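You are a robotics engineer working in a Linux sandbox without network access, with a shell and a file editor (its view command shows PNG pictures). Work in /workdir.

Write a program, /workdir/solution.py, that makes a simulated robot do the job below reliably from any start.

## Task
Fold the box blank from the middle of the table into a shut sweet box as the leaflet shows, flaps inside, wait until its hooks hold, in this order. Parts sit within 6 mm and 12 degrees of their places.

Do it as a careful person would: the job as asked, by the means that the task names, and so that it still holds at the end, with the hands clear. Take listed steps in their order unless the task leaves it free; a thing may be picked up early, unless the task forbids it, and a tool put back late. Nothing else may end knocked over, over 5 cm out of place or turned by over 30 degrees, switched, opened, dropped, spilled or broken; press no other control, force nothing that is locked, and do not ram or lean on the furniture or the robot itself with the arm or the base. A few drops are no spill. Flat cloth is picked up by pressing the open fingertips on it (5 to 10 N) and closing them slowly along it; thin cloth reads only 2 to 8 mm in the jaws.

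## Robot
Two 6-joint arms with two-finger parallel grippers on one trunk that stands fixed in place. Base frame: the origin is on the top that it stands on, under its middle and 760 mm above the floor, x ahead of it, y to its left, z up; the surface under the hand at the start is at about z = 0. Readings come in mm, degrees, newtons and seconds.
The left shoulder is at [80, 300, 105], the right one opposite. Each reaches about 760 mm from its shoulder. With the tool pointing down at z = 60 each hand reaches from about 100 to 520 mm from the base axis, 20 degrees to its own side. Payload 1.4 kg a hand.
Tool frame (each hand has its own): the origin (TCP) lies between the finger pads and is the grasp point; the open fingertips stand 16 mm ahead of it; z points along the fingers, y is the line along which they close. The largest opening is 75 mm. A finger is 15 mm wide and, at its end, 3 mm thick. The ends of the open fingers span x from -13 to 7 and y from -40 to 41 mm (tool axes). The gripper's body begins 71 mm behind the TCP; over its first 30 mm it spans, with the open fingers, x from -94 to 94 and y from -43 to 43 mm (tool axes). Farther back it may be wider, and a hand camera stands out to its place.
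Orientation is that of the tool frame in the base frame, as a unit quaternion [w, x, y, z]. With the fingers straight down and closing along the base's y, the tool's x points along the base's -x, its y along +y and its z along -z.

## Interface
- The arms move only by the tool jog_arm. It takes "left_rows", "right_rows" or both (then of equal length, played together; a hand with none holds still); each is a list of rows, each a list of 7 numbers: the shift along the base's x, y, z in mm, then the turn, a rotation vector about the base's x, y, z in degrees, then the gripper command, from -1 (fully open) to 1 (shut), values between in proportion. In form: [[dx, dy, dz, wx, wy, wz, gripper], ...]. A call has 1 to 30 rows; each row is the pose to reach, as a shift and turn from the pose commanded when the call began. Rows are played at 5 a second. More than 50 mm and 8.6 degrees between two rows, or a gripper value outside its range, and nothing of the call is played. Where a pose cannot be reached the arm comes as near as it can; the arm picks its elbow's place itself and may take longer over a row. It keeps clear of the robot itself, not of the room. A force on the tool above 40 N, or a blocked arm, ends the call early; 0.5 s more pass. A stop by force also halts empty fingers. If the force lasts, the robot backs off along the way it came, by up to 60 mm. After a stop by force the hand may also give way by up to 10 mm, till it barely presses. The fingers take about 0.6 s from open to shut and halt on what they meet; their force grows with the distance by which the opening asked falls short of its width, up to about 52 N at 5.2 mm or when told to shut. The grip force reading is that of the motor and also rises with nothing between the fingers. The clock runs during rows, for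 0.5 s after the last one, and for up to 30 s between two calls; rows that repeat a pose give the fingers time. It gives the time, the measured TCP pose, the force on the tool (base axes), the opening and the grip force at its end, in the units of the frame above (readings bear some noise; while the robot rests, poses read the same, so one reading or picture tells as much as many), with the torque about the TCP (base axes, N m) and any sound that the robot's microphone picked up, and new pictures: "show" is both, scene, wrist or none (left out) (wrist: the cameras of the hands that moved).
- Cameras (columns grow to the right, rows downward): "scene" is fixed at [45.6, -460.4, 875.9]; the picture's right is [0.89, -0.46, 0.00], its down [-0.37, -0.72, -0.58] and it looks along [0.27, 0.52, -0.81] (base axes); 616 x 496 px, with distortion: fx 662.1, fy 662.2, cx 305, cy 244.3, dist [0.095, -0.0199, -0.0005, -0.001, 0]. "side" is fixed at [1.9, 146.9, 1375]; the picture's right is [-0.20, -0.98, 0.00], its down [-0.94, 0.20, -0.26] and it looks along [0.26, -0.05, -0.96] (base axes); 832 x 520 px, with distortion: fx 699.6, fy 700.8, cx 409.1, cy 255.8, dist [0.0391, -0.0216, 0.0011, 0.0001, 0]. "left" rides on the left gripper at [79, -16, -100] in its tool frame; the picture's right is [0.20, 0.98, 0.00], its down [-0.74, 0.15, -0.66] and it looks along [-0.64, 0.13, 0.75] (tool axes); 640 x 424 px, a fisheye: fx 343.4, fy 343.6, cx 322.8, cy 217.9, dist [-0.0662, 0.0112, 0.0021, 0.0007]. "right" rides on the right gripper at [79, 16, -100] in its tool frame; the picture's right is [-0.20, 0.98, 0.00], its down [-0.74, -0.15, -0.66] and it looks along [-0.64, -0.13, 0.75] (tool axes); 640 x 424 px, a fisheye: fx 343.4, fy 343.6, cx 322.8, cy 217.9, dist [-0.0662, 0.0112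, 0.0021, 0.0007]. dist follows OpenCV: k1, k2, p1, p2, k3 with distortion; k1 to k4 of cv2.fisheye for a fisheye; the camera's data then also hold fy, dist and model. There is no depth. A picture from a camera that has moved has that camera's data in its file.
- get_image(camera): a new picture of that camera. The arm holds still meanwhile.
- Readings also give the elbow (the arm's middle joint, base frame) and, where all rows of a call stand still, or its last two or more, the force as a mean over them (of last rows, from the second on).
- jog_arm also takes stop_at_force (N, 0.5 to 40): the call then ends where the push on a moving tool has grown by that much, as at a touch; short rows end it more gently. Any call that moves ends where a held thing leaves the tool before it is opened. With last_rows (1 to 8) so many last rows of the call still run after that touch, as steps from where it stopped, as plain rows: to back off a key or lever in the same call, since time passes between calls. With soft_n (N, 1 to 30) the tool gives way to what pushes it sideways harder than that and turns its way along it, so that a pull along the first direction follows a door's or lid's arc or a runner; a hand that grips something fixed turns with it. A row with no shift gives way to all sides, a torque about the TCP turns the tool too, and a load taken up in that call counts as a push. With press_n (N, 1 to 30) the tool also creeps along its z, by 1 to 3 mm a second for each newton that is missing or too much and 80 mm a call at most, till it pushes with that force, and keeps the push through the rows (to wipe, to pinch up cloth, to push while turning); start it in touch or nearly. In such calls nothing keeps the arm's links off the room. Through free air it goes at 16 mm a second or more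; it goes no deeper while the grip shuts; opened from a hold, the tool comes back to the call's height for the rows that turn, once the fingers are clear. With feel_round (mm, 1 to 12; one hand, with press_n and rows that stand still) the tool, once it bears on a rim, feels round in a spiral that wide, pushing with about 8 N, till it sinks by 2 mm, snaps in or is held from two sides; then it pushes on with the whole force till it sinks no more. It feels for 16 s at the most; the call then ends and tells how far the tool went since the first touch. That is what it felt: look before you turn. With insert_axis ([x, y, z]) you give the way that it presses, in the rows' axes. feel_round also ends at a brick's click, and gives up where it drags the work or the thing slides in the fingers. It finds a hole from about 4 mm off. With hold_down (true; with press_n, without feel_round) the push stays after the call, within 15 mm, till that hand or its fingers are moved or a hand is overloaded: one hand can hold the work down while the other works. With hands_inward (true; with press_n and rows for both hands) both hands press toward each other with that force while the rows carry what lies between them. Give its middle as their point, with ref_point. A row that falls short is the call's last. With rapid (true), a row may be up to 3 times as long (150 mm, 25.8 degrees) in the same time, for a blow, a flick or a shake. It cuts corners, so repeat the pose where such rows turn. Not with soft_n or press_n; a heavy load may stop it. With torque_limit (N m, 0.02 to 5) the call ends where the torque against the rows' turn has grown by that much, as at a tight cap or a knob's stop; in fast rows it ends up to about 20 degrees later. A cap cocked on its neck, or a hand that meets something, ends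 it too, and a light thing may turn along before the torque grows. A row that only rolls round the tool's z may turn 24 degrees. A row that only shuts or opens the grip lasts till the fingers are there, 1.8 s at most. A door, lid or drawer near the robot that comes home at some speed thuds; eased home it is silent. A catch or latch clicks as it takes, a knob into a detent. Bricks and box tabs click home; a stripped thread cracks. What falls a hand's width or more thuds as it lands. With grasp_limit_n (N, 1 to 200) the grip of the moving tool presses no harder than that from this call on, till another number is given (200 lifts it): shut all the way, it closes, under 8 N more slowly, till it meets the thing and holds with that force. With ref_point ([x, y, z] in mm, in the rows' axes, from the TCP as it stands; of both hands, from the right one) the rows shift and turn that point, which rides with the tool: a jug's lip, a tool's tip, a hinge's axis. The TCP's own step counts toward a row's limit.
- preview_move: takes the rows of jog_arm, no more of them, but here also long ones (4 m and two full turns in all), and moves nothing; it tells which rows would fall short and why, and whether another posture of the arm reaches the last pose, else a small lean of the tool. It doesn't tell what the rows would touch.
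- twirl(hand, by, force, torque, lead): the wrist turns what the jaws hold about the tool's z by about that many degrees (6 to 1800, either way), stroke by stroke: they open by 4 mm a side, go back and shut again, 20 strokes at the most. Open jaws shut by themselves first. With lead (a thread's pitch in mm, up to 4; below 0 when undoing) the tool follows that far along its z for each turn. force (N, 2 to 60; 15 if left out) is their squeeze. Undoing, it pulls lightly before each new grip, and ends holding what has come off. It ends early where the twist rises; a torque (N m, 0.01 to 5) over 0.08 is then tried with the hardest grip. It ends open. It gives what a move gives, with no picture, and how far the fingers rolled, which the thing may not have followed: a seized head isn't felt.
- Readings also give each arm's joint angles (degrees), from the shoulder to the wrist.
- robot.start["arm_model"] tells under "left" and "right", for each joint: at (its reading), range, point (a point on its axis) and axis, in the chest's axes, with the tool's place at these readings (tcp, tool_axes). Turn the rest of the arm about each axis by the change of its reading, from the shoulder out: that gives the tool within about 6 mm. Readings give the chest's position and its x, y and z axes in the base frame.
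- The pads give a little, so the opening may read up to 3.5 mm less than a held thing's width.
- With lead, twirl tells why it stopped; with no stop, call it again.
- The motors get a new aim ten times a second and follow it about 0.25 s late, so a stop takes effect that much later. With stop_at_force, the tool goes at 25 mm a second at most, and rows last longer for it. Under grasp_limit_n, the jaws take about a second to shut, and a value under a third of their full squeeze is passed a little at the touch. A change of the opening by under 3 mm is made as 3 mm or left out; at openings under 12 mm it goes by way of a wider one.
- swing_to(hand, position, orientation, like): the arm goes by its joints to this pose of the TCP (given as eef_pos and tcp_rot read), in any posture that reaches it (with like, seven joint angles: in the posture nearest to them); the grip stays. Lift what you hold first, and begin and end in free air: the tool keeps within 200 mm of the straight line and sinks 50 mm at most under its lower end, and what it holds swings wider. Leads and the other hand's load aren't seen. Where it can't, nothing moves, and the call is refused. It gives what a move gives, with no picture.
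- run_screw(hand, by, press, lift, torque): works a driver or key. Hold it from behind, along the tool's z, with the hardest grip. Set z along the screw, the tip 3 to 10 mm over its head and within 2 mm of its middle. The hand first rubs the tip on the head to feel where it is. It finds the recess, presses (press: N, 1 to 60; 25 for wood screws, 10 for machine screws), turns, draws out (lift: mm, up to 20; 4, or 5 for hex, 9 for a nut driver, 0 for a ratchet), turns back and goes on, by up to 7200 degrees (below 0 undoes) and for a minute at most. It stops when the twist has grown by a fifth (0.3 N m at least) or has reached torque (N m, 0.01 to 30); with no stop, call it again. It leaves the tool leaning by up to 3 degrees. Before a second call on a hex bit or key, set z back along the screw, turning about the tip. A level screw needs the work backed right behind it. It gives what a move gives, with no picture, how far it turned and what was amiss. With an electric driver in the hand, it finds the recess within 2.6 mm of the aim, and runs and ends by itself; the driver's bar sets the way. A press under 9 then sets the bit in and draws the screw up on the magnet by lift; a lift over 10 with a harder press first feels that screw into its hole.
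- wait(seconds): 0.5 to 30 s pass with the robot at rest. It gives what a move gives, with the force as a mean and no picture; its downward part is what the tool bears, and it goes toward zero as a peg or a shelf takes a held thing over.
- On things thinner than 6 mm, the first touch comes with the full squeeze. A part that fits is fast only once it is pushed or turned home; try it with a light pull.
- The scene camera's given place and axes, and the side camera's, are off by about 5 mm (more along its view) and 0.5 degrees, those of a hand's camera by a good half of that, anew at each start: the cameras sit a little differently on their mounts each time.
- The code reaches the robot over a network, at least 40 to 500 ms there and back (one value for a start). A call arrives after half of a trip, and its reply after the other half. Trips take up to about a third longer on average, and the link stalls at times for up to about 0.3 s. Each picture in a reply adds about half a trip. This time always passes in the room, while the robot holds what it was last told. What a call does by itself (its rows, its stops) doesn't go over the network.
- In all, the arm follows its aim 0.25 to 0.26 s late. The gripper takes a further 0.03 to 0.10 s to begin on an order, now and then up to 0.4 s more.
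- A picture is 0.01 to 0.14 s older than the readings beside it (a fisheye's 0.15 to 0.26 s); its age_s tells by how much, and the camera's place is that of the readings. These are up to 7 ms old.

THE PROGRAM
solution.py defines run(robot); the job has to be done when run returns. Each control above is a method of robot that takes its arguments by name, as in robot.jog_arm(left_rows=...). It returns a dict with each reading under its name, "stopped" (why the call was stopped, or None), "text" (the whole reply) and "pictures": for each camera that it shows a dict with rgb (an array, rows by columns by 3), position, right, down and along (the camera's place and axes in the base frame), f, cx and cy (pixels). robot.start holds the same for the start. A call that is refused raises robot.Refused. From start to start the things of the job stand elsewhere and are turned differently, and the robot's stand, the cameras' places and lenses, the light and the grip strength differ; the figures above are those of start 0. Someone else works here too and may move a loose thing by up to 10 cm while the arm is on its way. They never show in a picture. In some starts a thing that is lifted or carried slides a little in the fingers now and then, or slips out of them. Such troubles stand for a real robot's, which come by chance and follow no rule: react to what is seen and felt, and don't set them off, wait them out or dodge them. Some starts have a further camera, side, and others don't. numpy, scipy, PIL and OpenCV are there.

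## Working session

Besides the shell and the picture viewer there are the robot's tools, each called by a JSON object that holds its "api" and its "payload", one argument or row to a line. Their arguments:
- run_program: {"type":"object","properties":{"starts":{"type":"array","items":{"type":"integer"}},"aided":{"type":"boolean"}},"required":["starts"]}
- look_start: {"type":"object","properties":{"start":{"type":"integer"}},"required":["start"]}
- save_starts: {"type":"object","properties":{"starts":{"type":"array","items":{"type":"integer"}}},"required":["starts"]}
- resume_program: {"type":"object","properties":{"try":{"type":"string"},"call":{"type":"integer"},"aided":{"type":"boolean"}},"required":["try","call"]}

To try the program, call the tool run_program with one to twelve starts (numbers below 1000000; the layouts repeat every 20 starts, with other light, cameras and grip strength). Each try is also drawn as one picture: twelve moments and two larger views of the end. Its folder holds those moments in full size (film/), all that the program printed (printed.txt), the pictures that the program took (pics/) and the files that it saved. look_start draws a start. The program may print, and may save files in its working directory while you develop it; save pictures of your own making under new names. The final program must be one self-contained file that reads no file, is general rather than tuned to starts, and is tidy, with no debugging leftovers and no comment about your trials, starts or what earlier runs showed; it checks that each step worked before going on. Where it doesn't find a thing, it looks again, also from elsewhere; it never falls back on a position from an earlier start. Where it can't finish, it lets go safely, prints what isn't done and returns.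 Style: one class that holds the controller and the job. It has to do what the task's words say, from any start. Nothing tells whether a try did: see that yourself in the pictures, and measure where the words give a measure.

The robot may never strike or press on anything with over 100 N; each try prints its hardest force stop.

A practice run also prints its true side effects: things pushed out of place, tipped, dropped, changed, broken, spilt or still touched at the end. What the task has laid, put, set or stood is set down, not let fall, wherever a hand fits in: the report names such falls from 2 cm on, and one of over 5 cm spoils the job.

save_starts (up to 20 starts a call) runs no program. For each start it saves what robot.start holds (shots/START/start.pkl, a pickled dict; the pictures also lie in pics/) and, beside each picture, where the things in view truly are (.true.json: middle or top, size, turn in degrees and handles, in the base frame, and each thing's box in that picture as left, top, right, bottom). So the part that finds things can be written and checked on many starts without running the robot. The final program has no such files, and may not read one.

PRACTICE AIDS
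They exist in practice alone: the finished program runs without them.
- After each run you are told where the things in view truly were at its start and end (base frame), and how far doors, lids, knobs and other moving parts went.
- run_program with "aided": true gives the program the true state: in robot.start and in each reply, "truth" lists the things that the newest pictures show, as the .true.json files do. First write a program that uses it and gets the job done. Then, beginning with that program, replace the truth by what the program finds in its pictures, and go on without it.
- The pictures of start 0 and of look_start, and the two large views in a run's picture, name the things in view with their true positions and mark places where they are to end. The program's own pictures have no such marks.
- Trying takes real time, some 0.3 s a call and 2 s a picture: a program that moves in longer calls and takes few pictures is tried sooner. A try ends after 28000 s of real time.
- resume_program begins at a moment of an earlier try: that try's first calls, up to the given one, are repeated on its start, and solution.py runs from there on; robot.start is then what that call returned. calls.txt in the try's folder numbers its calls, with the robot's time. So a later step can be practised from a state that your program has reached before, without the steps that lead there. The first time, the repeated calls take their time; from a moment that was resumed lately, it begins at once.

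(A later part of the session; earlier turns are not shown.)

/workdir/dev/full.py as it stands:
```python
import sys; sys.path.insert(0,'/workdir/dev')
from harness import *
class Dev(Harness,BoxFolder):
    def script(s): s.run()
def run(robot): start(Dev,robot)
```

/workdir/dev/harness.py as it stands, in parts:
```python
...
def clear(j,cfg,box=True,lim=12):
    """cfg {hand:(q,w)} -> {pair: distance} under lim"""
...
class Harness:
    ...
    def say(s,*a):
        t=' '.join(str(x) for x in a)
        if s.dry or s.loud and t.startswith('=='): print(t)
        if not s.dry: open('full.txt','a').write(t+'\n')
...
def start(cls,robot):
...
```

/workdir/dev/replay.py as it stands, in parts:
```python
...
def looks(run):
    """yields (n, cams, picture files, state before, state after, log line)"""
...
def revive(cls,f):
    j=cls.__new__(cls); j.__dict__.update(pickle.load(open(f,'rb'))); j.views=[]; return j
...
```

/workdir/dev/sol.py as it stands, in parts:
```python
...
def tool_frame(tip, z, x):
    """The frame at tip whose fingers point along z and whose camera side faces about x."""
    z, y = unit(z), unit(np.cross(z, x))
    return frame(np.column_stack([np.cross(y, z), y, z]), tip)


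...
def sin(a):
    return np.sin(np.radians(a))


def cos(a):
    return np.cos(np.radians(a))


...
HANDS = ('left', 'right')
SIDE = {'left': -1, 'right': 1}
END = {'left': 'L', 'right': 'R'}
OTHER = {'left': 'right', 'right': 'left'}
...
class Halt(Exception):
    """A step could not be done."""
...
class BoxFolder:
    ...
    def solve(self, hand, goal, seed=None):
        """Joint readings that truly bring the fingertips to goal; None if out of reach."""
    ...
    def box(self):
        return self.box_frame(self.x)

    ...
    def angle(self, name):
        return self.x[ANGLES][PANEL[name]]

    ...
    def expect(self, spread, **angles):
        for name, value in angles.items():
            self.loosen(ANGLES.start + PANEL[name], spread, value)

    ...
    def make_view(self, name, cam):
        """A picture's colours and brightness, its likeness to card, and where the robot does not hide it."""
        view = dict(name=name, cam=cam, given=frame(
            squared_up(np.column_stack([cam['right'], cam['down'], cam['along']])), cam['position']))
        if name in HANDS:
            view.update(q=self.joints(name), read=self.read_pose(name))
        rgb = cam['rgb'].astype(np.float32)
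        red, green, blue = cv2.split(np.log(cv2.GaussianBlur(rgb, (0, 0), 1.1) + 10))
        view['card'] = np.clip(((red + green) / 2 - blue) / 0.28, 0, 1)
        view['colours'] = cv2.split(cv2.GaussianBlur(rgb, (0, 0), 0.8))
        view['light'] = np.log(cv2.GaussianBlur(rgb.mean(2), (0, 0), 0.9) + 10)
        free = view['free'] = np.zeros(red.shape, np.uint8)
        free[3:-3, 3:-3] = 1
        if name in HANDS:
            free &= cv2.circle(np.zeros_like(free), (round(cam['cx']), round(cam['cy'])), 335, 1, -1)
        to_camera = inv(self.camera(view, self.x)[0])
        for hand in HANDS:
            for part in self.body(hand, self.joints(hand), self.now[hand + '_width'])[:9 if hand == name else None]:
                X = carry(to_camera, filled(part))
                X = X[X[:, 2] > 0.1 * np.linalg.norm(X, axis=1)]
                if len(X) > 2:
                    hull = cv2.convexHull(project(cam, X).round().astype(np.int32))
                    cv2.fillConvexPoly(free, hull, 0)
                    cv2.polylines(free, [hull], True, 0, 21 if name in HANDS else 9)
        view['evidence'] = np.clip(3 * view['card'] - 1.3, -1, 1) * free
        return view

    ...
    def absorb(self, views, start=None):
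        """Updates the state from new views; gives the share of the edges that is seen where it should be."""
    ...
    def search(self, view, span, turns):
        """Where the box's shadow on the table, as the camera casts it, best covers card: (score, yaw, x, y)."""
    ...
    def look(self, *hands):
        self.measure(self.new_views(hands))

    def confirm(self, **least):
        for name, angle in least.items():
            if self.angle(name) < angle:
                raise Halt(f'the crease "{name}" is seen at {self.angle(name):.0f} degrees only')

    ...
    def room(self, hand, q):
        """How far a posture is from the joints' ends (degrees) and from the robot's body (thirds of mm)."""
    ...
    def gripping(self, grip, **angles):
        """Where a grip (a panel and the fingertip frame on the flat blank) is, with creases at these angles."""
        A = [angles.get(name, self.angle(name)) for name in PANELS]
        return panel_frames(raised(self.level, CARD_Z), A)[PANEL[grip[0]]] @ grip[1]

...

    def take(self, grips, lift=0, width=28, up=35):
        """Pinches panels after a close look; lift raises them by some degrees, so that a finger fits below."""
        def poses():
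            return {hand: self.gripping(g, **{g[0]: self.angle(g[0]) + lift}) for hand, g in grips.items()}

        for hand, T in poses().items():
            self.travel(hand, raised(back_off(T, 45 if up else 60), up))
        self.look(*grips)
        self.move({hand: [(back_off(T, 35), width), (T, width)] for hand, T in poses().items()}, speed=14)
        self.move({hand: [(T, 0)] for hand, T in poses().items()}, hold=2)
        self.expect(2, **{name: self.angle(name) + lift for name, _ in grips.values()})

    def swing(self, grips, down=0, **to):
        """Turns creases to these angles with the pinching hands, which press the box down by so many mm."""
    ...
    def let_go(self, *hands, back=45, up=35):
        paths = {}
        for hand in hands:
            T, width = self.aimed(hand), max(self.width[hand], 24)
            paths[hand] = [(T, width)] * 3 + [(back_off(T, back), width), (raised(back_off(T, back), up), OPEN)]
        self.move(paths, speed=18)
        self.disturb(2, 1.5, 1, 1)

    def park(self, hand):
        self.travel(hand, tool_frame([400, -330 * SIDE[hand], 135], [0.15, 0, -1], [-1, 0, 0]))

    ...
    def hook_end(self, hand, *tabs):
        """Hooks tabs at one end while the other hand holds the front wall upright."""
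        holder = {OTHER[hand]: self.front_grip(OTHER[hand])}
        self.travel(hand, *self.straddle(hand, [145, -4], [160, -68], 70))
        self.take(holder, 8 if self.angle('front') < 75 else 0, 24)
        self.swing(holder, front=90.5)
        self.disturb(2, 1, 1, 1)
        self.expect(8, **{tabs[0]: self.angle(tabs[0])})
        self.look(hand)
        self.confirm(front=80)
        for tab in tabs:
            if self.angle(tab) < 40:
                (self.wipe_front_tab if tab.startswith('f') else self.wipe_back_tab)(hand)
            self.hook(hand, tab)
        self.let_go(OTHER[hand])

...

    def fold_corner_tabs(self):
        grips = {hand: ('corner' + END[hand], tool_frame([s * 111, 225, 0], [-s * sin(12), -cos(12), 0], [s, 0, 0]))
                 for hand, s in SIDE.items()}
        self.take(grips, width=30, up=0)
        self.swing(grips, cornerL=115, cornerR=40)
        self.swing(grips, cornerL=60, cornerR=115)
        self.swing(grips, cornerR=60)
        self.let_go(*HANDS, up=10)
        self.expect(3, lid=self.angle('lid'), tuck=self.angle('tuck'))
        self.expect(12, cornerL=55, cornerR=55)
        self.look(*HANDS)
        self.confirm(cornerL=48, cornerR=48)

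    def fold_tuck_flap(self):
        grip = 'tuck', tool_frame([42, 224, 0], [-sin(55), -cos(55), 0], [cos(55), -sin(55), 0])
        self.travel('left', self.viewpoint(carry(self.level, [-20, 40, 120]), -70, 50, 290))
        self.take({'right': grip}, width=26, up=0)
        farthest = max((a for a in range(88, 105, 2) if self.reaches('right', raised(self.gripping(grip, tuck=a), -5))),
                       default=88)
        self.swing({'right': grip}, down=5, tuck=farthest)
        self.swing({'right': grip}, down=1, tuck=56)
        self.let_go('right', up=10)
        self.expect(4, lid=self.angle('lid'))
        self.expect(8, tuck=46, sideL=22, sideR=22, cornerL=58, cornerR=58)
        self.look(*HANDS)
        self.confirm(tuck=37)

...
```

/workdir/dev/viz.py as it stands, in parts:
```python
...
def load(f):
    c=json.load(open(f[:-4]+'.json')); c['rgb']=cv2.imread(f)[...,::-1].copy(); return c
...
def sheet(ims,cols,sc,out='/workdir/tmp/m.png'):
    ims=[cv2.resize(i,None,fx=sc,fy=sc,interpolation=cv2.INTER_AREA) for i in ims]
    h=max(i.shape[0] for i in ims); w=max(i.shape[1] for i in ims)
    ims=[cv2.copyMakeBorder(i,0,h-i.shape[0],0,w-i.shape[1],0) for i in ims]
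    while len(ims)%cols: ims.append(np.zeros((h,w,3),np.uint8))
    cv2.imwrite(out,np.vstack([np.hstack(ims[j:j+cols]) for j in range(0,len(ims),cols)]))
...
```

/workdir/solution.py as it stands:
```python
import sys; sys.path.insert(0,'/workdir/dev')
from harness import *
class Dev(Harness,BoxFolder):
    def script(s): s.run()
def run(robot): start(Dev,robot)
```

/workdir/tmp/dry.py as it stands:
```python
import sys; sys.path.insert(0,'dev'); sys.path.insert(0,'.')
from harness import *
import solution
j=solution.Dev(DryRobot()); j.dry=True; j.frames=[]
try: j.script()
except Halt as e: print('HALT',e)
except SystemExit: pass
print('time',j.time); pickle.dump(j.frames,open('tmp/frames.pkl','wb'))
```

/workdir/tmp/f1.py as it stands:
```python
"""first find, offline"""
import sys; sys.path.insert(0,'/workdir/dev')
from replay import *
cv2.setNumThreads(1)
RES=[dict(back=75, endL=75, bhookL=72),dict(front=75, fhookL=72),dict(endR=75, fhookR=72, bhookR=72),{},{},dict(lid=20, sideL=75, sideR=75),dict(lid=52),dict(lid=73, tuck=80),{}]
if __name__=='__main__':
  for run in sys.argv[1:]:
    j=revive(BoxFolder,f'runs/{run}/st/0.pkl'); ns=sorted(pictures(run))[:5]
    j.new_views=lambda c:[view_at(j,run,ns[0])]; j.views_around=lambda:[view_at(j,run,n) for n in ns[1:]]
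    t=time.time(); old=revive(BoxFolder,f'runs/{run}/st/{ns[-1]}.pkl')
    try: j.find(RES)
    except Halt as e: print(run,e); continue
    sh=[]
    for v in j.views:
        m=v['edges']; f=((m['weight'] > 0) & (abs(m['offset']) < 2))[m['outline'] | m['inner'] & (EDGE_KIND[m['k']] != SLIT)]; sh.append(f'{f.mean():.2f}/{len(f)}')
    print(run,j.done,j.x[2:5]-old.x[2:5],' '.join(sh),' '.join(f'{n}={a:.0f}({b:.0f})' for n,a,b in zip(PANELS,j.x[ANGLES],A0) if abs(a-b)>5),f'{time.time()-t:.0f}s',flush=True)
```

View /workdir/tmp/m.png

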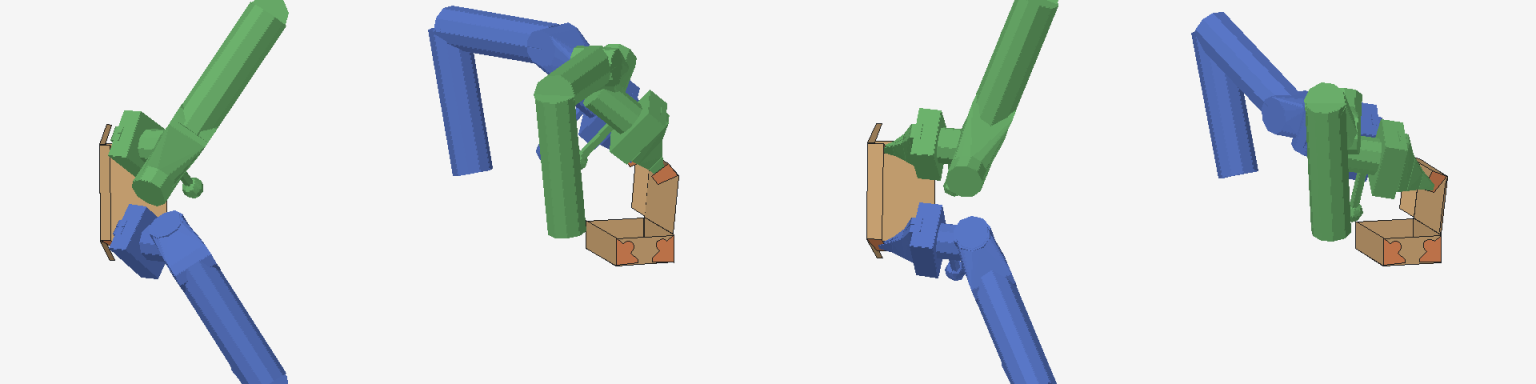

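```bash
cd /workdir; grep -E "seen|FOUND" runs/044_start306/full.txt | cut -c1-140 | sed -n 1,8p; python - <<'E'
import sys; sys.path.insert(0,'/workdir/dev')
from replay import *
j=revive(BoxFolder,'runs/044_start306/st/212.pkl')
grips = {hand: ('corner' + END[hand], tool_frame([s * 111, 225, 0], [-s * sin(12), -cos(12), 0], [s, 0, 0])) for hand, s in SIDE.items()}
for tuck in (28,45):
  for L,R in [(115,40),(115,15),(87,77),(60,115),(45,115),(40,115),(45,108),(45,15),(80,15),(45,60),(115,45),(40,80)]:
    cfg={h:(j.solve(h,j.gripping(g,tuck=tuck,cornerL=L,cornerR=R)),0) for h,g in grips.items()}
    print(tuck,L,R,{k:round(v) for k,v in sorted(clear(j,cfg,box=False,lim=120).items(),key=lambda x:x[1]) if '/r.' in k and v<100 for _ in [0]}.items().__iter__().__reduce__()[1][0][:3],[round(j.room(h,cfg[h][0])) for h in HANDS])
E
ls runs/044_start306/ov | head -12
```

```text
== #12   seen 0.72 find:893/recognise:878 tuck=75(34) cornerR=3(16) cornerL=7(42)
== #12 FOUND done=0 [  8.7 301.3  -9.9]
== #16   seen 0.85 carry_along:937/take:788 cornerR=-4(16)
== #24   seen 0.83 bring_home:955/carry_along:948 
== #28   seen 0.83 carry_along:937/take:788 
== #36   seen 0.74 bring_home:955/carry_along:948 
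== #46   seen 0.76 _run_code:88/bring_home:954 cornerL=7(42) cornerR=-6(16)
== #51   seen 0.71 raise_walls:963/take:788 cornerR=-6(16) cornerL=7(42) tuck=76(33)
28 115 40 [('l.rack/r.f', 34), ('l.rack/r.rack', 37), ('l.w5/r.rack', 39)] [16, 27]
28 115 15 [('l.rack/r.f', 20), ('l.motor/r.f', 21), ('l.rack/r.rack', 22)] [16, 26]
28 87 77 [('l.rack/r.w5', 42), ('l.w5/r.w5', 44), ('l.w4/r.w5', 44)] [23, 27]
28 60 115 [('l.rack/r.w5', 32), ('l.w5/r.w5', 33), ('l.w4/r.w5', 33)] [27, 20]
28 45 115 [('l.w5/r.w5', 33), ('l.w4/r.w5', 33), ('l.w5/r.w4', 37)] [27, 20]
28 40 115 [('l.w5/r.w5', 33), ('l.w4/r.w5', 33), ('l.rack/r.rack', 34)] [27, 20]
28 45 108 [('l.w5/r.w5', 35), ('l.w4/r.w5', 35), ('l.w5/r.w4', 38)] [27, 21]
28 45 15 [('l.rack/r.f', 14), ('l.rack/r.rack', 23), ('l.motor/r.f', 23)] [27, 26]
28 80 15 [('l.rack/r.f', 18), ('l.rack/r.rack', 18), ('l.motor/r.f', 22)] [24, 26]
28 45 60 [('l.rack/r.rack', 35), ('l.f/r.rack', 46), ('l.w5/r.w5', 51)] [27, 26]
28 115 45 [('l.w5/r.rack', 36), ('l.w4/r.rack', 38), ('l.rack/r.rack', 41)] [16, 26]
28 40 80 [('l.rack/r.rack', 29), ('l.f/r.rack', 43), ('l.w5/r.w5', 45)] [27, 27]
45 115 40 [('l.rack/r.f', 34), ('l.rack/r.rack', 37), ('l.w5/r.rack', 38)] [29, 24]
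45 115 15 [('l.rack/r.f', 20), ('l.motor/r.f', 21), ('l.rack/r.rack', 22)] [29, 36]
45 87 77 [('l.rack/r.w5', 42), ('l.w5/r.w5', 43), ('l.w4/r.w5', 43)] [32, 29]
45 60 115 [('l.w4/r.w5', 26), ('l.w5/r.w5', 26), ('l.w4/r.w4', 31)] [30, 30]
45 45 115 [('l.w4/r.w5', 27), ('l.w5/r.w5', 27), ('l.w4/r.w4', 30)] [27, 30]
45 40 115 [('l.w4/r.w5', 26), ('l.w5/r.w5', 26), ('l.w5/r.w4', 30)] [27, 30]
45 45 108 [('l.w5/r.w5', 30), ('l.w4/r.w5', 30), ('l.w5/r.w4', 34)] [27, 30]
45 45 15 [('l.rack/r.f', 14), ('l.rack/r.rack', 23), ('l.motor/r.f', 23)] [27, 36]
45 80 15 [('l.rack/r.f', 18), ('l.rack/r.rack', 18), ('l.motor/r.f', 22)] [35, 36]
45 45 60 [('l.rack/r.rack', 35), ('l.f/r.rack', 46), ('l.w5/r.w5', 50)] [27, 23]
45 115 45 [('l.w5/r.rack', 33), ('l.w4/r.rack', 36), ('l.rack/r.rack', 41)] [29, 23]
45 40 80 [('l.rack/r.rack', 29), ('l.f/r.rack', 43), ('l.w5/r.w5', 43)] [27, 30]
012_0left.jpg
012_1right.jpg
012_2left.jpg
012_3right.jpg
016_0right.jpg
024_0right.jpg
028_0right.jpg
036_0right.jpg
046_0left.jpg
046_1right.jpg
046_2left.jpg
046_3right.jpg
```

```bash
cd /workdir; cat > tmp/f6.py <<'E'
"""wide-prior accuracy of chosen looks: f6.py 'regex of who' 'names' spread offset"""
import sys; sys.path.insert(0,'/workdir/dev')
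from replay import *
cv2.setNumThreads(1); rng=np.random.default_rng(0)
who,names,spread,off=sys.argv[1],sys.argv[2].split(),float(sys.argv[3]),float(sys.argv[4]); E={}
for d in sorted(sum((glob.glob(f'runs/{p}') for p in (sys.argv[5:] or ['039*','042*','043*','044*'])),[])):
    run=d[5:]; L=open(d+'/full.txt').read()
    for n,cams,fs,before,after,line in looks(run):
        if not re.search(rf'== #{n}   seen \S+ {who}',L): continue
        tr=revive(BoxFolder,after).tr; tr=tr|{k:float(v) for k,v in re.findall(r'(\w+)=-?\d+\((-?\d+)\)',line)}
        for use in ([0,1],[0],[1]) if len(cams)==2 else ([0],):
            j=revive(BoxFolder,before); j.expect(spread,**{k:tr[k]+rng.uniform(-off,off) for k in names})
            q=j.absorb([j.make_view(cams[i],load(fs[i])) for i in use]); sd=np.sqrt(np.diag(j.P))[ANGLES]
            for k in names: E.setdefault(('+'.join(cams[i] for i in use),k),[]).append((j.angle(k)-tr[k],sd[PANEL[k]],f'{run[:3]}_{run[9:]}#{n}'))
for k,v in E.items():
    e=np.array([x[0] for x in v]); print(k,len(e),'median %.1f mad %.1f sd %.1f'%(np.median(e),np.median(abs(e-np.median(e))),np.median([x[1] for x in v])),'bad',(abs(e)>9).sum(),' '.join(f'{x[2]}:{x[0]:.0f}' for x in v if abs(x[0])>9)[:130])
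E
export OMP_NUM_THREADS=1 OPENBLAS_NUM_THREADS=1; python tmp/f6.py 'fold_corner_tabs:\d+/take' 'tuck cornerL cornerR lid' 18 20; python - <<'E'
import sys; sys.path.insert(0,'/workdir/dev')
from replay import *
sheet([cv2.imread(f) for f in sorted(glob.glob('runs/044_start306/ov/012_*')+glob.glob('runs/044_start306/ov/208_*'))],3,.75)
E
```

```text
('left+right', 'tuck') 27 median 1.2 mad 0.6 sd 0.9 bad 2 043_108#194:13 044_108#152:11
('left+right', 'cornerL') 27 median 1.1 mad 1.4 sd 1.0 bad 1 044_306#208:-13
('left+right', 'cornerR') 27 median 0.3 mad 0.1 sd 0.8 bad 0 
('left+right', 'lid') 27 median 0.5 mad 0.4 sd 0.5 bad 0 
('left', 'tuck') 27 median -0.1 mad 0.9 sd 1.6 bad 2 039_110#152:-14 044_301#152:-10
('left', 'cornerL') 27 median 2.7 mad 1.0 sd 1.2 bad 3 039_110#152:22 044_301#152:21 044_306#208:-9
('left', 'cornerR') 27 median 4.3 mad 10.9 sd 18.0 bad 16 039_110#152:-12 039_111#152:18 039_114#205:17 039_115#164:12 039_116#209:10 042_114#164:16 042_202#164:18 042_218#164:-20 043_108#
('left', 'lid') 27 median 0.3 mad 0.4 sd 0.7 bad 0 
('right', 'tuck') 27 median 1.1 mad 0.6 sd 1.0 bad 0 
('right', 'cornerL') 27 median 5.7 mad 6.4 sd 17.8 bad 14 039_103#164:17 039_105#152:-15 039_106#152:9 039_108#274:15 039_109#164:12 039_110#152:-16 039_114#205:15 039_116#209:-16 043_108#
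('right', 'cornerR') 27 median 0.2 mad 0.2 sd 0.9 bad 0 
('right', 'lid') 27 median 0.4 mad 0.4 sd 0.6 bad 0 
```

View /workdir/tmp/m.png

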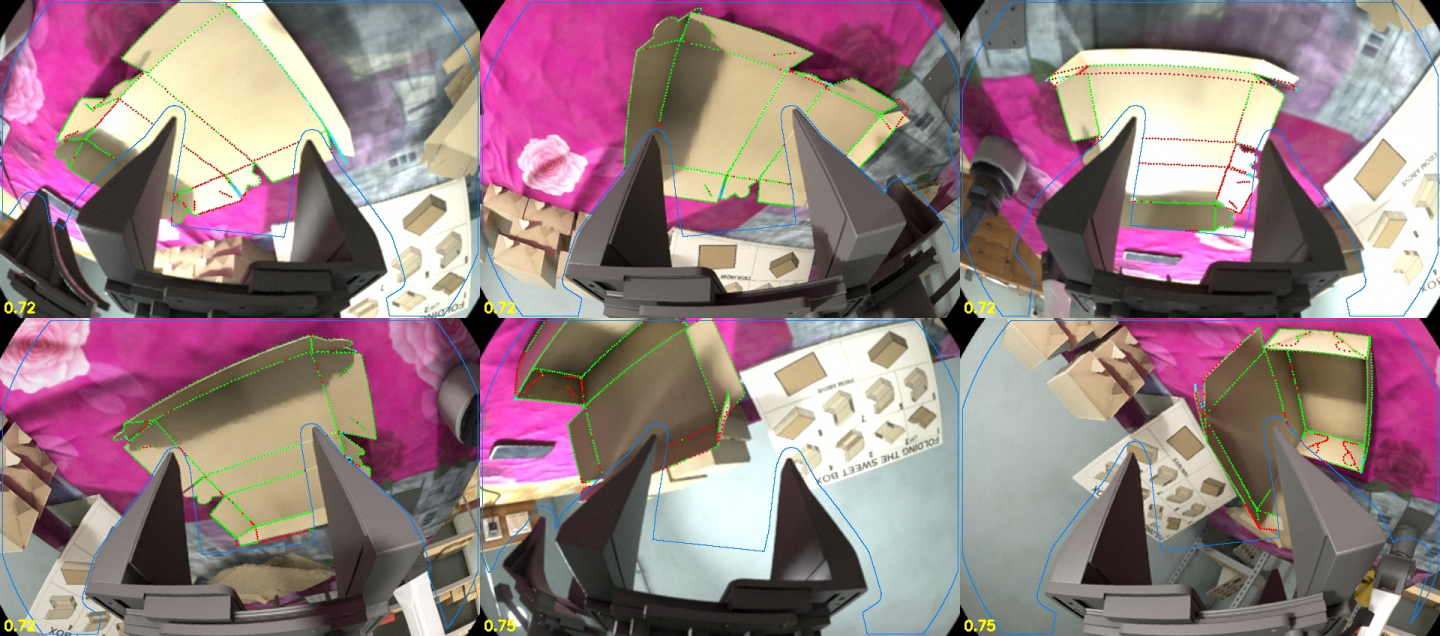

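```bash
cd /workdir; python - <<'E'
s=open('dev/sol.py').read()
s=s.replace('''        view['card'] = np.clip(((red + green) / 2 - blue) / 0.28, 0, 1)
''','''        glare = np.clip((np.exp(np.minimum(red, green)) - 245) / 15, 0, 1)
        view['card'] = np.clip(((red + green) / 2 - blue) / 0.28, 0.48 * glare, 1)
''')
open('dev/sol.py','w').write(s)
E
python - <<'E'
import cv2,glob,numpy as np
for d in sorted(glob.glob('/workdir/runs/044*')):
    print(d[-3:],[(c,np.percentile(np.vstack([cv2.imread(f).reshape(-1,3) for f in sorted(glob.glob(d+f'/pics/*{c}.png'))[1:4]]),99.9,axis=0).astype(int).tolist()) for c in ('left','right')])
E
export OMP_NUM_THREADS=1 OPENBLAS_NUM_THREADS=1
(python tmp/f1.py $(cd runs; ls -d 039*) > tmp/e1 2>&1 &) ; python tmp/f1.py $(cd runs; ls -d 044* 042*202 042*227) 2>&1; sleep 10; cat tmp/e1
```

```text
108 [('left', [239, 243, 249]), ('right', [249, 236, 255])]
114 [('left', [235, 237, 239]), ('right', [251, 238, 255])]
213 [('left', [255, 255, 255]), ('right', [240, 224, 241])]
218 [('left', [255, 255, 255]), ('right', [255, 230, 247])]
219 [('left', [208, 211, 222]), ('right', [255, 255, 255])]
301 [('left', [226, 235, 240]), ('right', [204, 189, 229])]
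306 [('left', [255, 255, 255]), ('right', [255, 255, 255])]
315 [('left', [247, 251, 253]), ('right', [255, 246, 255])]
042_start202 0 [-0.1  0.2 -1.5] 0.91/511 0.88/503 0.75/456 0.90/459 tuck=27(34) 16s
042_start227 0 [-0.5 -1.1 -3.4] 0.90/613 0.85/501 0.67/448 0.91/433  17s
044_start108 0 [ 0. -0.  0.] 0.92/577 0.89/504 0.82/439 0.92/414  17s
044_start114 0 [0. 0. 0.] 0.94/589 0.87/514 0.82/467 0.92/421  17s
044_start213 0 [-0. -0.  0.] 0.88/568 0.88/520 0.67/428 0.89/474 tuck=27(34) fhookR=18(10) 16s
044_start218 0 [0. 0. 0.] 0.93/589 0.91/507 0.82/446 0.89/454  16s
044_start219 0 [0. 0. 0.] 0.94/581 0.87/492 0.82/513 0.86/468  16s
044_start301 0 [0. 0. 0.] 0.91/558 0.88/489 0.84/433 0.91/443 tuck=26(34) cornerR=23(16) 16s
044_start306 0 [0.5 0.2 0.7] 0.73/578 0.92/529 0.59/502 0.92/590 tuck=25(34) 16s
044_start315 0 [-0.  -0.2 -0. ] 0.93/591 0.91/507 0.77/553 0.88/516 tuck=27(34) 16s
039_start103 0 [-0.4 -3.2 -2.3] 0.96/521 0.90/513 0.84/449 0.93/456  16s
039_start105 0 [-0.3 -0.2 -2.1] 0.92/548 0.85/514 0.82/462 0.84/434  16s
039_start106 0 [-0.6 -2.3 -1.6] 0.96/586 0.91/518 0.90/442 0.93/451  17s
039_start108 0 [-0.3 -2.6 -0.9] 0.93/581 0.91/504 0.84/449 0.92/456  16s
039_start109 0 [-0.3 -1.2 -1.5] 0.92/573 0.91/502 0.80/459 0.91/457  15s
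039_start110 0 [-0.4 -0.2 -3.3] 0.85/527 0.88/505 0.86/529 0.90/449 tuck=24(34) cornerR=26(16) 16s
039_start111 0 [-0.1  2.4 -2.8] 0.89/568 0.88/547 0.81/451 0.89/454 tuck=26(34) cornerR=21(16) 16s
039_start114 0 [-0.4 -1.2 -0.1] 0.94/589 0.89/511 0.79/448 0.92/449  16s
039_start115 0 [ 0.2  2.7 -0.8] 0.95/595 0.83/493 0.77/448 0.91/447  16s
039_start116 0 [0.3 0.4 0.9] 0.94/592 0.86/500 0.79/436 0.94/434  15s
```

```bash
cd /workdir; python - <<'E'
import re,glob,collections
S=collections.defaultdict(collections.Counter)
for d in sorted(glob.glob('runs/039*')+glob.glob('runs/04[234]*')):
    L=open(d+'/full.txt').read().split('\n')
    for a,b in zip(L,L[1:]):
        m=re.match(r'== #(\d+) t=\d+ (\w+):\d+/(take|swing):',a)
        if m and b.startswith('      |'):
            for h,w in re.findall(r'\| (\w) at .*? w (-?[\d.]+)',b):
                if float(w)<8: S[m.group(2),m.group(3),h][w]+=1
for k,v in S.items(): print(k,dict(sorted(v.items())))
E
export OMP_NUM_THREADS=1 OPENBLAS_NUM_THREADS=1; python tmp/f6.py '\S*/fold_corner_tabs:\d+' 'cornerL cornerR' 12 10 | cut -c1-170
```

```text
('carry_along', 'take', 'r') {'0.1': 4, '0.2': 16, '0.3': 32, '0.4': 15}
('carry_along', 'swing', 'r') {'0.1': 8, '0.2': 35, '0.3': 61, '0.4': 30}
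('raise_walls', 'take', 'l') {'0.2': 6, '0.3': 17, '0.4': 5}
('raise_walls', 'take', 'r') {'0.1': 3, '0.2': 13, '0.3': 30, '0.4': 10}
('raise_walls', 'swing', 'l') {'0.2': 6, '0.3': 17, '0.4': 5}
('raise_walls', 'swing', 'r') {'0.1': 6, '0.2': 26, '0.3': 60, '0.4': 20}
('raise_back', 'take', 'r') {'0.0': 1, '0.1': 3, '0.2': 7, '0.3': 10, '0.4': 5}
('raise_back', 'swing', 'r') {'0.0': 7, '0.1': 6, '0.2': 13, '0.3': 17, '0.4': 9}
('hook_end', 'take', 'r') {'0.1': 3, '0.2': 7, '0.3': 12, '0.4': 5}
('hook_end', 'swing', 'r') {'0.1': 3, '0.2': 8, '0.3': 11, '0.4': 5}
('hook_end', 'take', 'l') {'0.2': 4, '0.3': 18, '0.4': 6}
('hook_end', 'swing', 'l') {'0.2': 4, '0.3': 18, '0.4': 6}
('fold_corner_tabs', 'take', 'l') {'0.0': 2, '0.1': 1, '0.2': 5, '0.3': 14, '0.4': 5}
('fold_corner_tabs', 'take', 'r') {'0.0': 5, '0.1': 4, '0.2': 5, '0.3': 9, '0.4': 4}
('fold_corner_tabs', 'swing', 'l') {'0.0': 11, '0.1': 9, '0.2': 18, '0.3': 33, '0.4': 10}
('fold_corner_tabs', 'swing', 'r') {'0.0': 29, '0.1': 14, '0.2': 14, '0.3': 17, '0.4': 7}
('fold_tuck_flap', 'take', 'r') {'0.1': 3, '0.2': 8, '0.3': 10, '0.4': 5}
('fold_tuck_flap', 'swing', 'r') {'0.1': 6, '0.2': 16, '0.3': 20, '0.4': 10}
('carry_along', 'take', 'l') {'0.3': 1, '0.4': 2}
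('carry_along', 'swing', 'l') {'0.3': 2, '0.4': 4}
('left+right', 'cornerL') 27 median 1.6 mad 0.9 sd 1.0 bad 0 
('left+right', 'cornerR') 27 median 0.2 mad 0.4 sd 0.9 bad 0 
('left', 'cornerL') 27 median 1.8 mad 1.0 sd 1.2 bad 1 039_109#173:12
('left', 'cornerR') 27 median -2.0 mad 1.2 sd 3.4 bad 0 
('right', 'cornerL') 27 median -0.6 mad 0.7 sd 3.9 bad 0 
('right', 'cornerR') 27 median -0.4 mad 0.4 sd 1.0 bad 0 
```

```bash
cd /workdir; python - <<'E'
s=open('dev/sol.py').read()
a=s.index('    def fold_corner_tabs'); b=s.index('    def fold_tuck_flap')
s=s[:a]+'''    def fold_corner_tabs(self):
        """Folds one tab after the other, as there is no room for both wrists over the box."""
        for hand in ('right', 'left'):
            tab, s = 'corner' + END[hand], SIDE[hand]
            grip = {hand: (tab, tool_frame([s * 111, 225, 0], [-s * sin(12), -cos(12), 0], [s, 0, 0]))}
            self.park(OTHER[hand])
            self.expect(15 if hand == 'right' else 3, tuck=self.angle('tuck'))
            self.expect(15, **{tab: self.angle(tab)})
            self.take(grip, width=30, up=0)
            self.swing(grip, **{tab: 115})
            self.swing(grip, **{tab: 60})
            self.let_go(hand, up=10)
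            self.expect(3, lid=self.angle('lid'), tuck=self.angle('tuck'))
            self.expect(12, **{tab: 55})
            self.look(hand)
            self.confirm(**{tab: 48})

'''+s[b:]
open('dev/sol.py','w').write(s)
E
python - <<'E'
import sys; sys.path.insert(0,'/workdir/dev')
from replay import *
sheet([cv2.imread(f) for f in sorted(glob.glob('runs/044_start218/ov/115_*')+glob.glob('runs/044_start114/ov/115_*')+glob.glob('runs/044_start218/ov/185_*'))],2,1)
E
```

```text
(no output)
```

View /workdir/tmp/m.png

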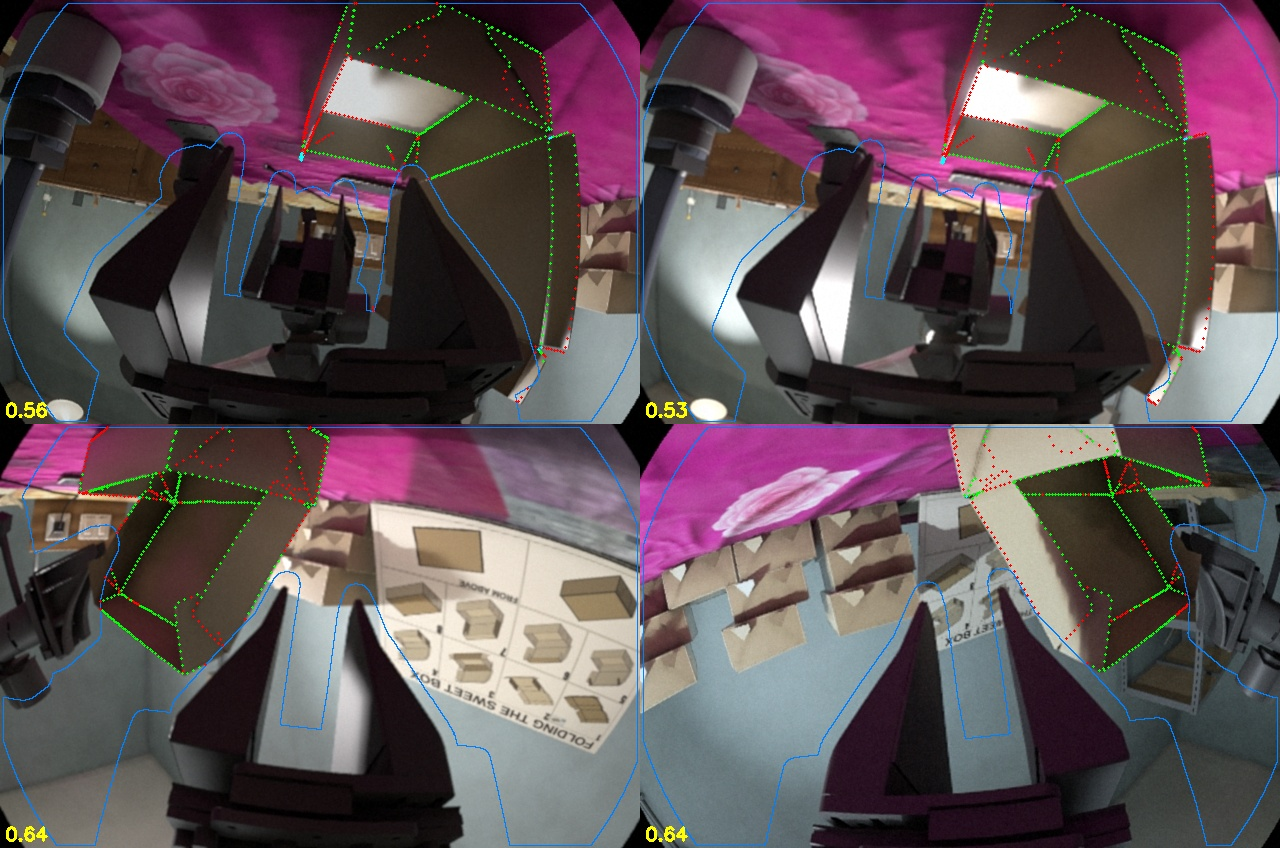

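```bash
cd /workdir; python - <<'E'
s=open('dev/sol.py').read()
s=s.replace("def take(self, grips, lift=0, width=28, up=35):","def take(self, grips, lift=0, width=28, up=35, cameras=None):")
s=s.replace("        self.look(*grips)\n","        self.look(*cameras or grips)\n")
s=s.replace("self.take(holder, 8 if self.angle('front') < 75 else 0, 24)","self.take(holder, 8 if self.angle('front') < 75 else 0, 24, cameras=HANDS)")
open('dev/sol.py','w').write(s)
E
cat > dev/inject.py <<'E'
import sys; sys.path.insert(0,'/workdir/dev')
from harness import *
STEPS='raise_walls hook_left_end hook_right_end fold_corner_tabs fold_tuck_flap fold_side_flaps lower_lid tuck_in shut_lid'.split()
PLAYS=[32,14,25,14,9,7,5,11,4]
class Dev(Harness,BoxFolder):
    fuse=-1
    def script(s):
        rng=np.random.default_rng(int(abs(s.now['right_eef_pos'][2]*1000+s.now['left_eef_pos'][0]*10)))
        s.plan={STEPS[i]:int(rng.integers(2,PLAYS[i]+1)) for i in rng.choice(9,3,replace=False,p=np.array([4,2,3,1.5,1.5,2,2,3,1])/20)}
        s.say('== PLAN',s.plan); s.run()
    def play(s,steps,hold=0):
        super().play(steps,hold); s.fuse-=1
        if s.fuse==0: raise Halt('INJECTED')
def wrap(n):
    def f(s):
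        s.fuse=s.plan.pop(n,-1)
        try: getattr(BoxFolder,n)(s)
        finally: s.fuse=-1
    return f
for n in STEPS: setattr(Dev,n,wrap(n))
def run(robot): start(Dev,robot)
E
cp dev/full.py solution.py; AT=9,290,-10 python tmp/dry.py > tmp/dry.txt 2>&1; tail -2 tmp/dry.txt; grep -E "corner|park" tmp/dry.txt | cut -c1-170; cp dev/inject.py solution.py;  cp dev/sol.py dev/sol_v6.py
```

```text
== #0 HALT step 8: the crease "lid" is seen at 85 degrees only
time 395.90000000000083
4 park:812/travel:734 l rows 11 margin 12 
12 park:812/travel:734 l rows 1 margin 12 
44 raise_walls:976/raise_back:996 r rows 6 margin 22 l.f/table=-3 l.f/floor=-1 l.f/endL=1 r.f/sideR=2 r.rack/cornerR=5 r.f/cornerR=5
45 raise_walls:976/raise_back:997 r rows 1 margin 41 l.f/table=-3 l.f/floor=-1 r.f/sideR=-0 l.f/endL=1 r.f/cornerR=5 r.rack/cornerR=5
47 raise_walls:976/raise_back:1000 r rows 1 margin 25 l.f/table=-3 l.f/floor=-1 l.f/endL=1 r.f/sideR=2 l.f/sideL=6 r.rack/cornerR=9 r.f/cornerR=9
48 raise_walls:976/raise_back:1003 l rows 7 margin 47 l.f/endL=-0 l.f/floor=5 l.f/table=6 l.f/sideL=7 r.f/sideR=7 r.rack/cornerR=11 r.f/cornerR=11
49 hook:1016/travel:734 l rows 2 margin 39 r.f/sideR=7 r.rack/cornerR=11 r.f/cornerR=11
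50 raise_walls:977/hook:1019 l rows 7 margin 33 r.f/sideR=7 r.rack/cornerR=11 r.f/cornerR=11 l.rack/cornerL=11
51 raise_walls:977/hook:1020 l rows 6 margin 34 l.f/endL=-1 l.rack/endL=1 l.f/bhookL=2 l.f/cornerL=3 r.f/sideR=7 l.rack/cornerL=9 l.f/sideL=10
52 raise_walls:977/hook:1021 l rows 10 margin 33 l.f/bhookL=3 l.f/cornerL=3 r.f/sideR=7 l.f/endL=9 l.rack/endL=10 l.rack/cornerL=10 l.f/sideL=10
60 hook_end:1081/wipe_front_tab:1045 l rows 10 margin 25 l.rack/cornerL=-1 l.f/endL=-1 r.f/front=-0 l.f/fhookL=0 r.rack/front=5 l.rack/sideL=10 l.f/front=10
61 hook_end:1081/wipe_front_tab:1047 l rows 8 margin 27 r.f/front=-0 l.rack/cornerL=2 l.cam/PILE=3 l.f/endL=5 r.rack/front=5 l.f/fhookL=7
74 hook_end:1081/wipe_front_tab:1045 r rows 10 margin 24 l.f/front=-0 r.f/fhookR=2 l.rack/front=5 r.f/endR=8 r.f/front=11 r.rack/cornerR=12
89 park:812/travel:734 l rows 19 margin 12 
91 fold_corner_tabs:1101/take:790 r rows 5 margin 25 r.f/sideR=12
92 fold_corner_tabs:1101/take:791 r rows 2 margin 36 r.f/cornerR=-0 r.f/sideR=12
93 fold_corner_tabs:1102/swing:799 r rows 18 margin 28 r.f/cornerR=-1 r.f/tuck=9 r.f/sideR=12
94 fold_corner_tabs:1103/swing:799 r rows 10 margin 30 r.f/cornerR=-1 r.f/tuck=10
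95 fold_corner_tabs:1104/let_go:808 r rows 8 margin 25 r.f/cornerR=12
96 park:812/travel:734 r rows 12 margin 12 
98 fold_corner_tabs:1101/take:790 l rows 5 margin 27 l.f/sideL=9
99 fold_corner_tabs:1101/take:791 l rows 2 margin 38 l.f/cornerL=-0 l.f/sideL=8
100 fold_corner_tabs:1102/swing:799 l rows 14 margin 26 l.f/cornerL=-1 l.f/sideL=9 l.f/tuck=9
101 fold_corner_tabs:1103/swing:799 l rows 10 margin 28 l.f/cornerL=-1 l.f/tuck=10
102 fold_corner_tabs:1104/let_go:808 l rows 8 margin 24 l.f/sideL=9 l.f/cornerL=12
105 fold_tuck_flap:1113/take:790 r rows 5 margin 46 r.f/cornerR=8 r.f/lid=10
106 fold_tuck_flap:1113/take:791 r rows 2 margin 46 r.f/tuck=-0 r.f/cornerR=6 r.rack/cornerR=6 r.rack/tuck=7 r.f/lid=8
107 fold_tuck_flap:1116/swing:799 r rows 10 margin 3 r.f/tuck=-4 r.f/cornerR=3 r.rack/cornerR=3 r.f/lid=5 r.rack/tuck=6
108 fold_tuck_flap:1117/swing:799 r rows 6 margin 7 r.f/tuck=-1 r.f/cornerR=5 r.rack/cornerR=5 r.rack/tuck=7 r.f/lid=7
109 fold_tuck_flap:1118/let_go:808 r rows 8 margin 28 r.f/cornerR=8 r.f/lid=9 r.f/tuck=11
113 fold_side_flaps:1139 lr rows 18 margin 30 l.f/cornerL=-4 r.f/cornerR=-4 l.f/sideL=-2 r.f/sideR=-2 l.rack/cornerL=8
114 fold_side_flaps:1142 lr rows 18 margin 7 r.f/sideR=-1 l.f/sideL=-1 r.f/cornerR=0 l.f/cornerL=0
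117 lower_lid:1168 r rows 17 margin 37 r.f/tuck=-5 r.rack/tuck=-5 r.f/lid=-1 r.rack/cornerR=8
126 tuck_in:1185 r rows 10 margin 26 r.rack/tuck=-7 l.f/back=-5 l.f/lid=-5 r.f/tuck=-5 l.rack/lid=-1 r.f/lid=-0 r.rack/cornerR=-0
127 tuck_in:1186 rl rows 6 margin 25 r.rack/tuck=-8 r.f/tuck=-5 l.f/back=-4 l.f/lid=-4 r.rack/cornerR=0 l.rack/lid=1 r.f/front=1
128 tuck_in:1187 l rows 5 margin 22 r.f/tuck=7 r.rack/tuck=10 r.rack/cornerR=11
134 park:812/travel:734 r rows 12 margin 12 
```

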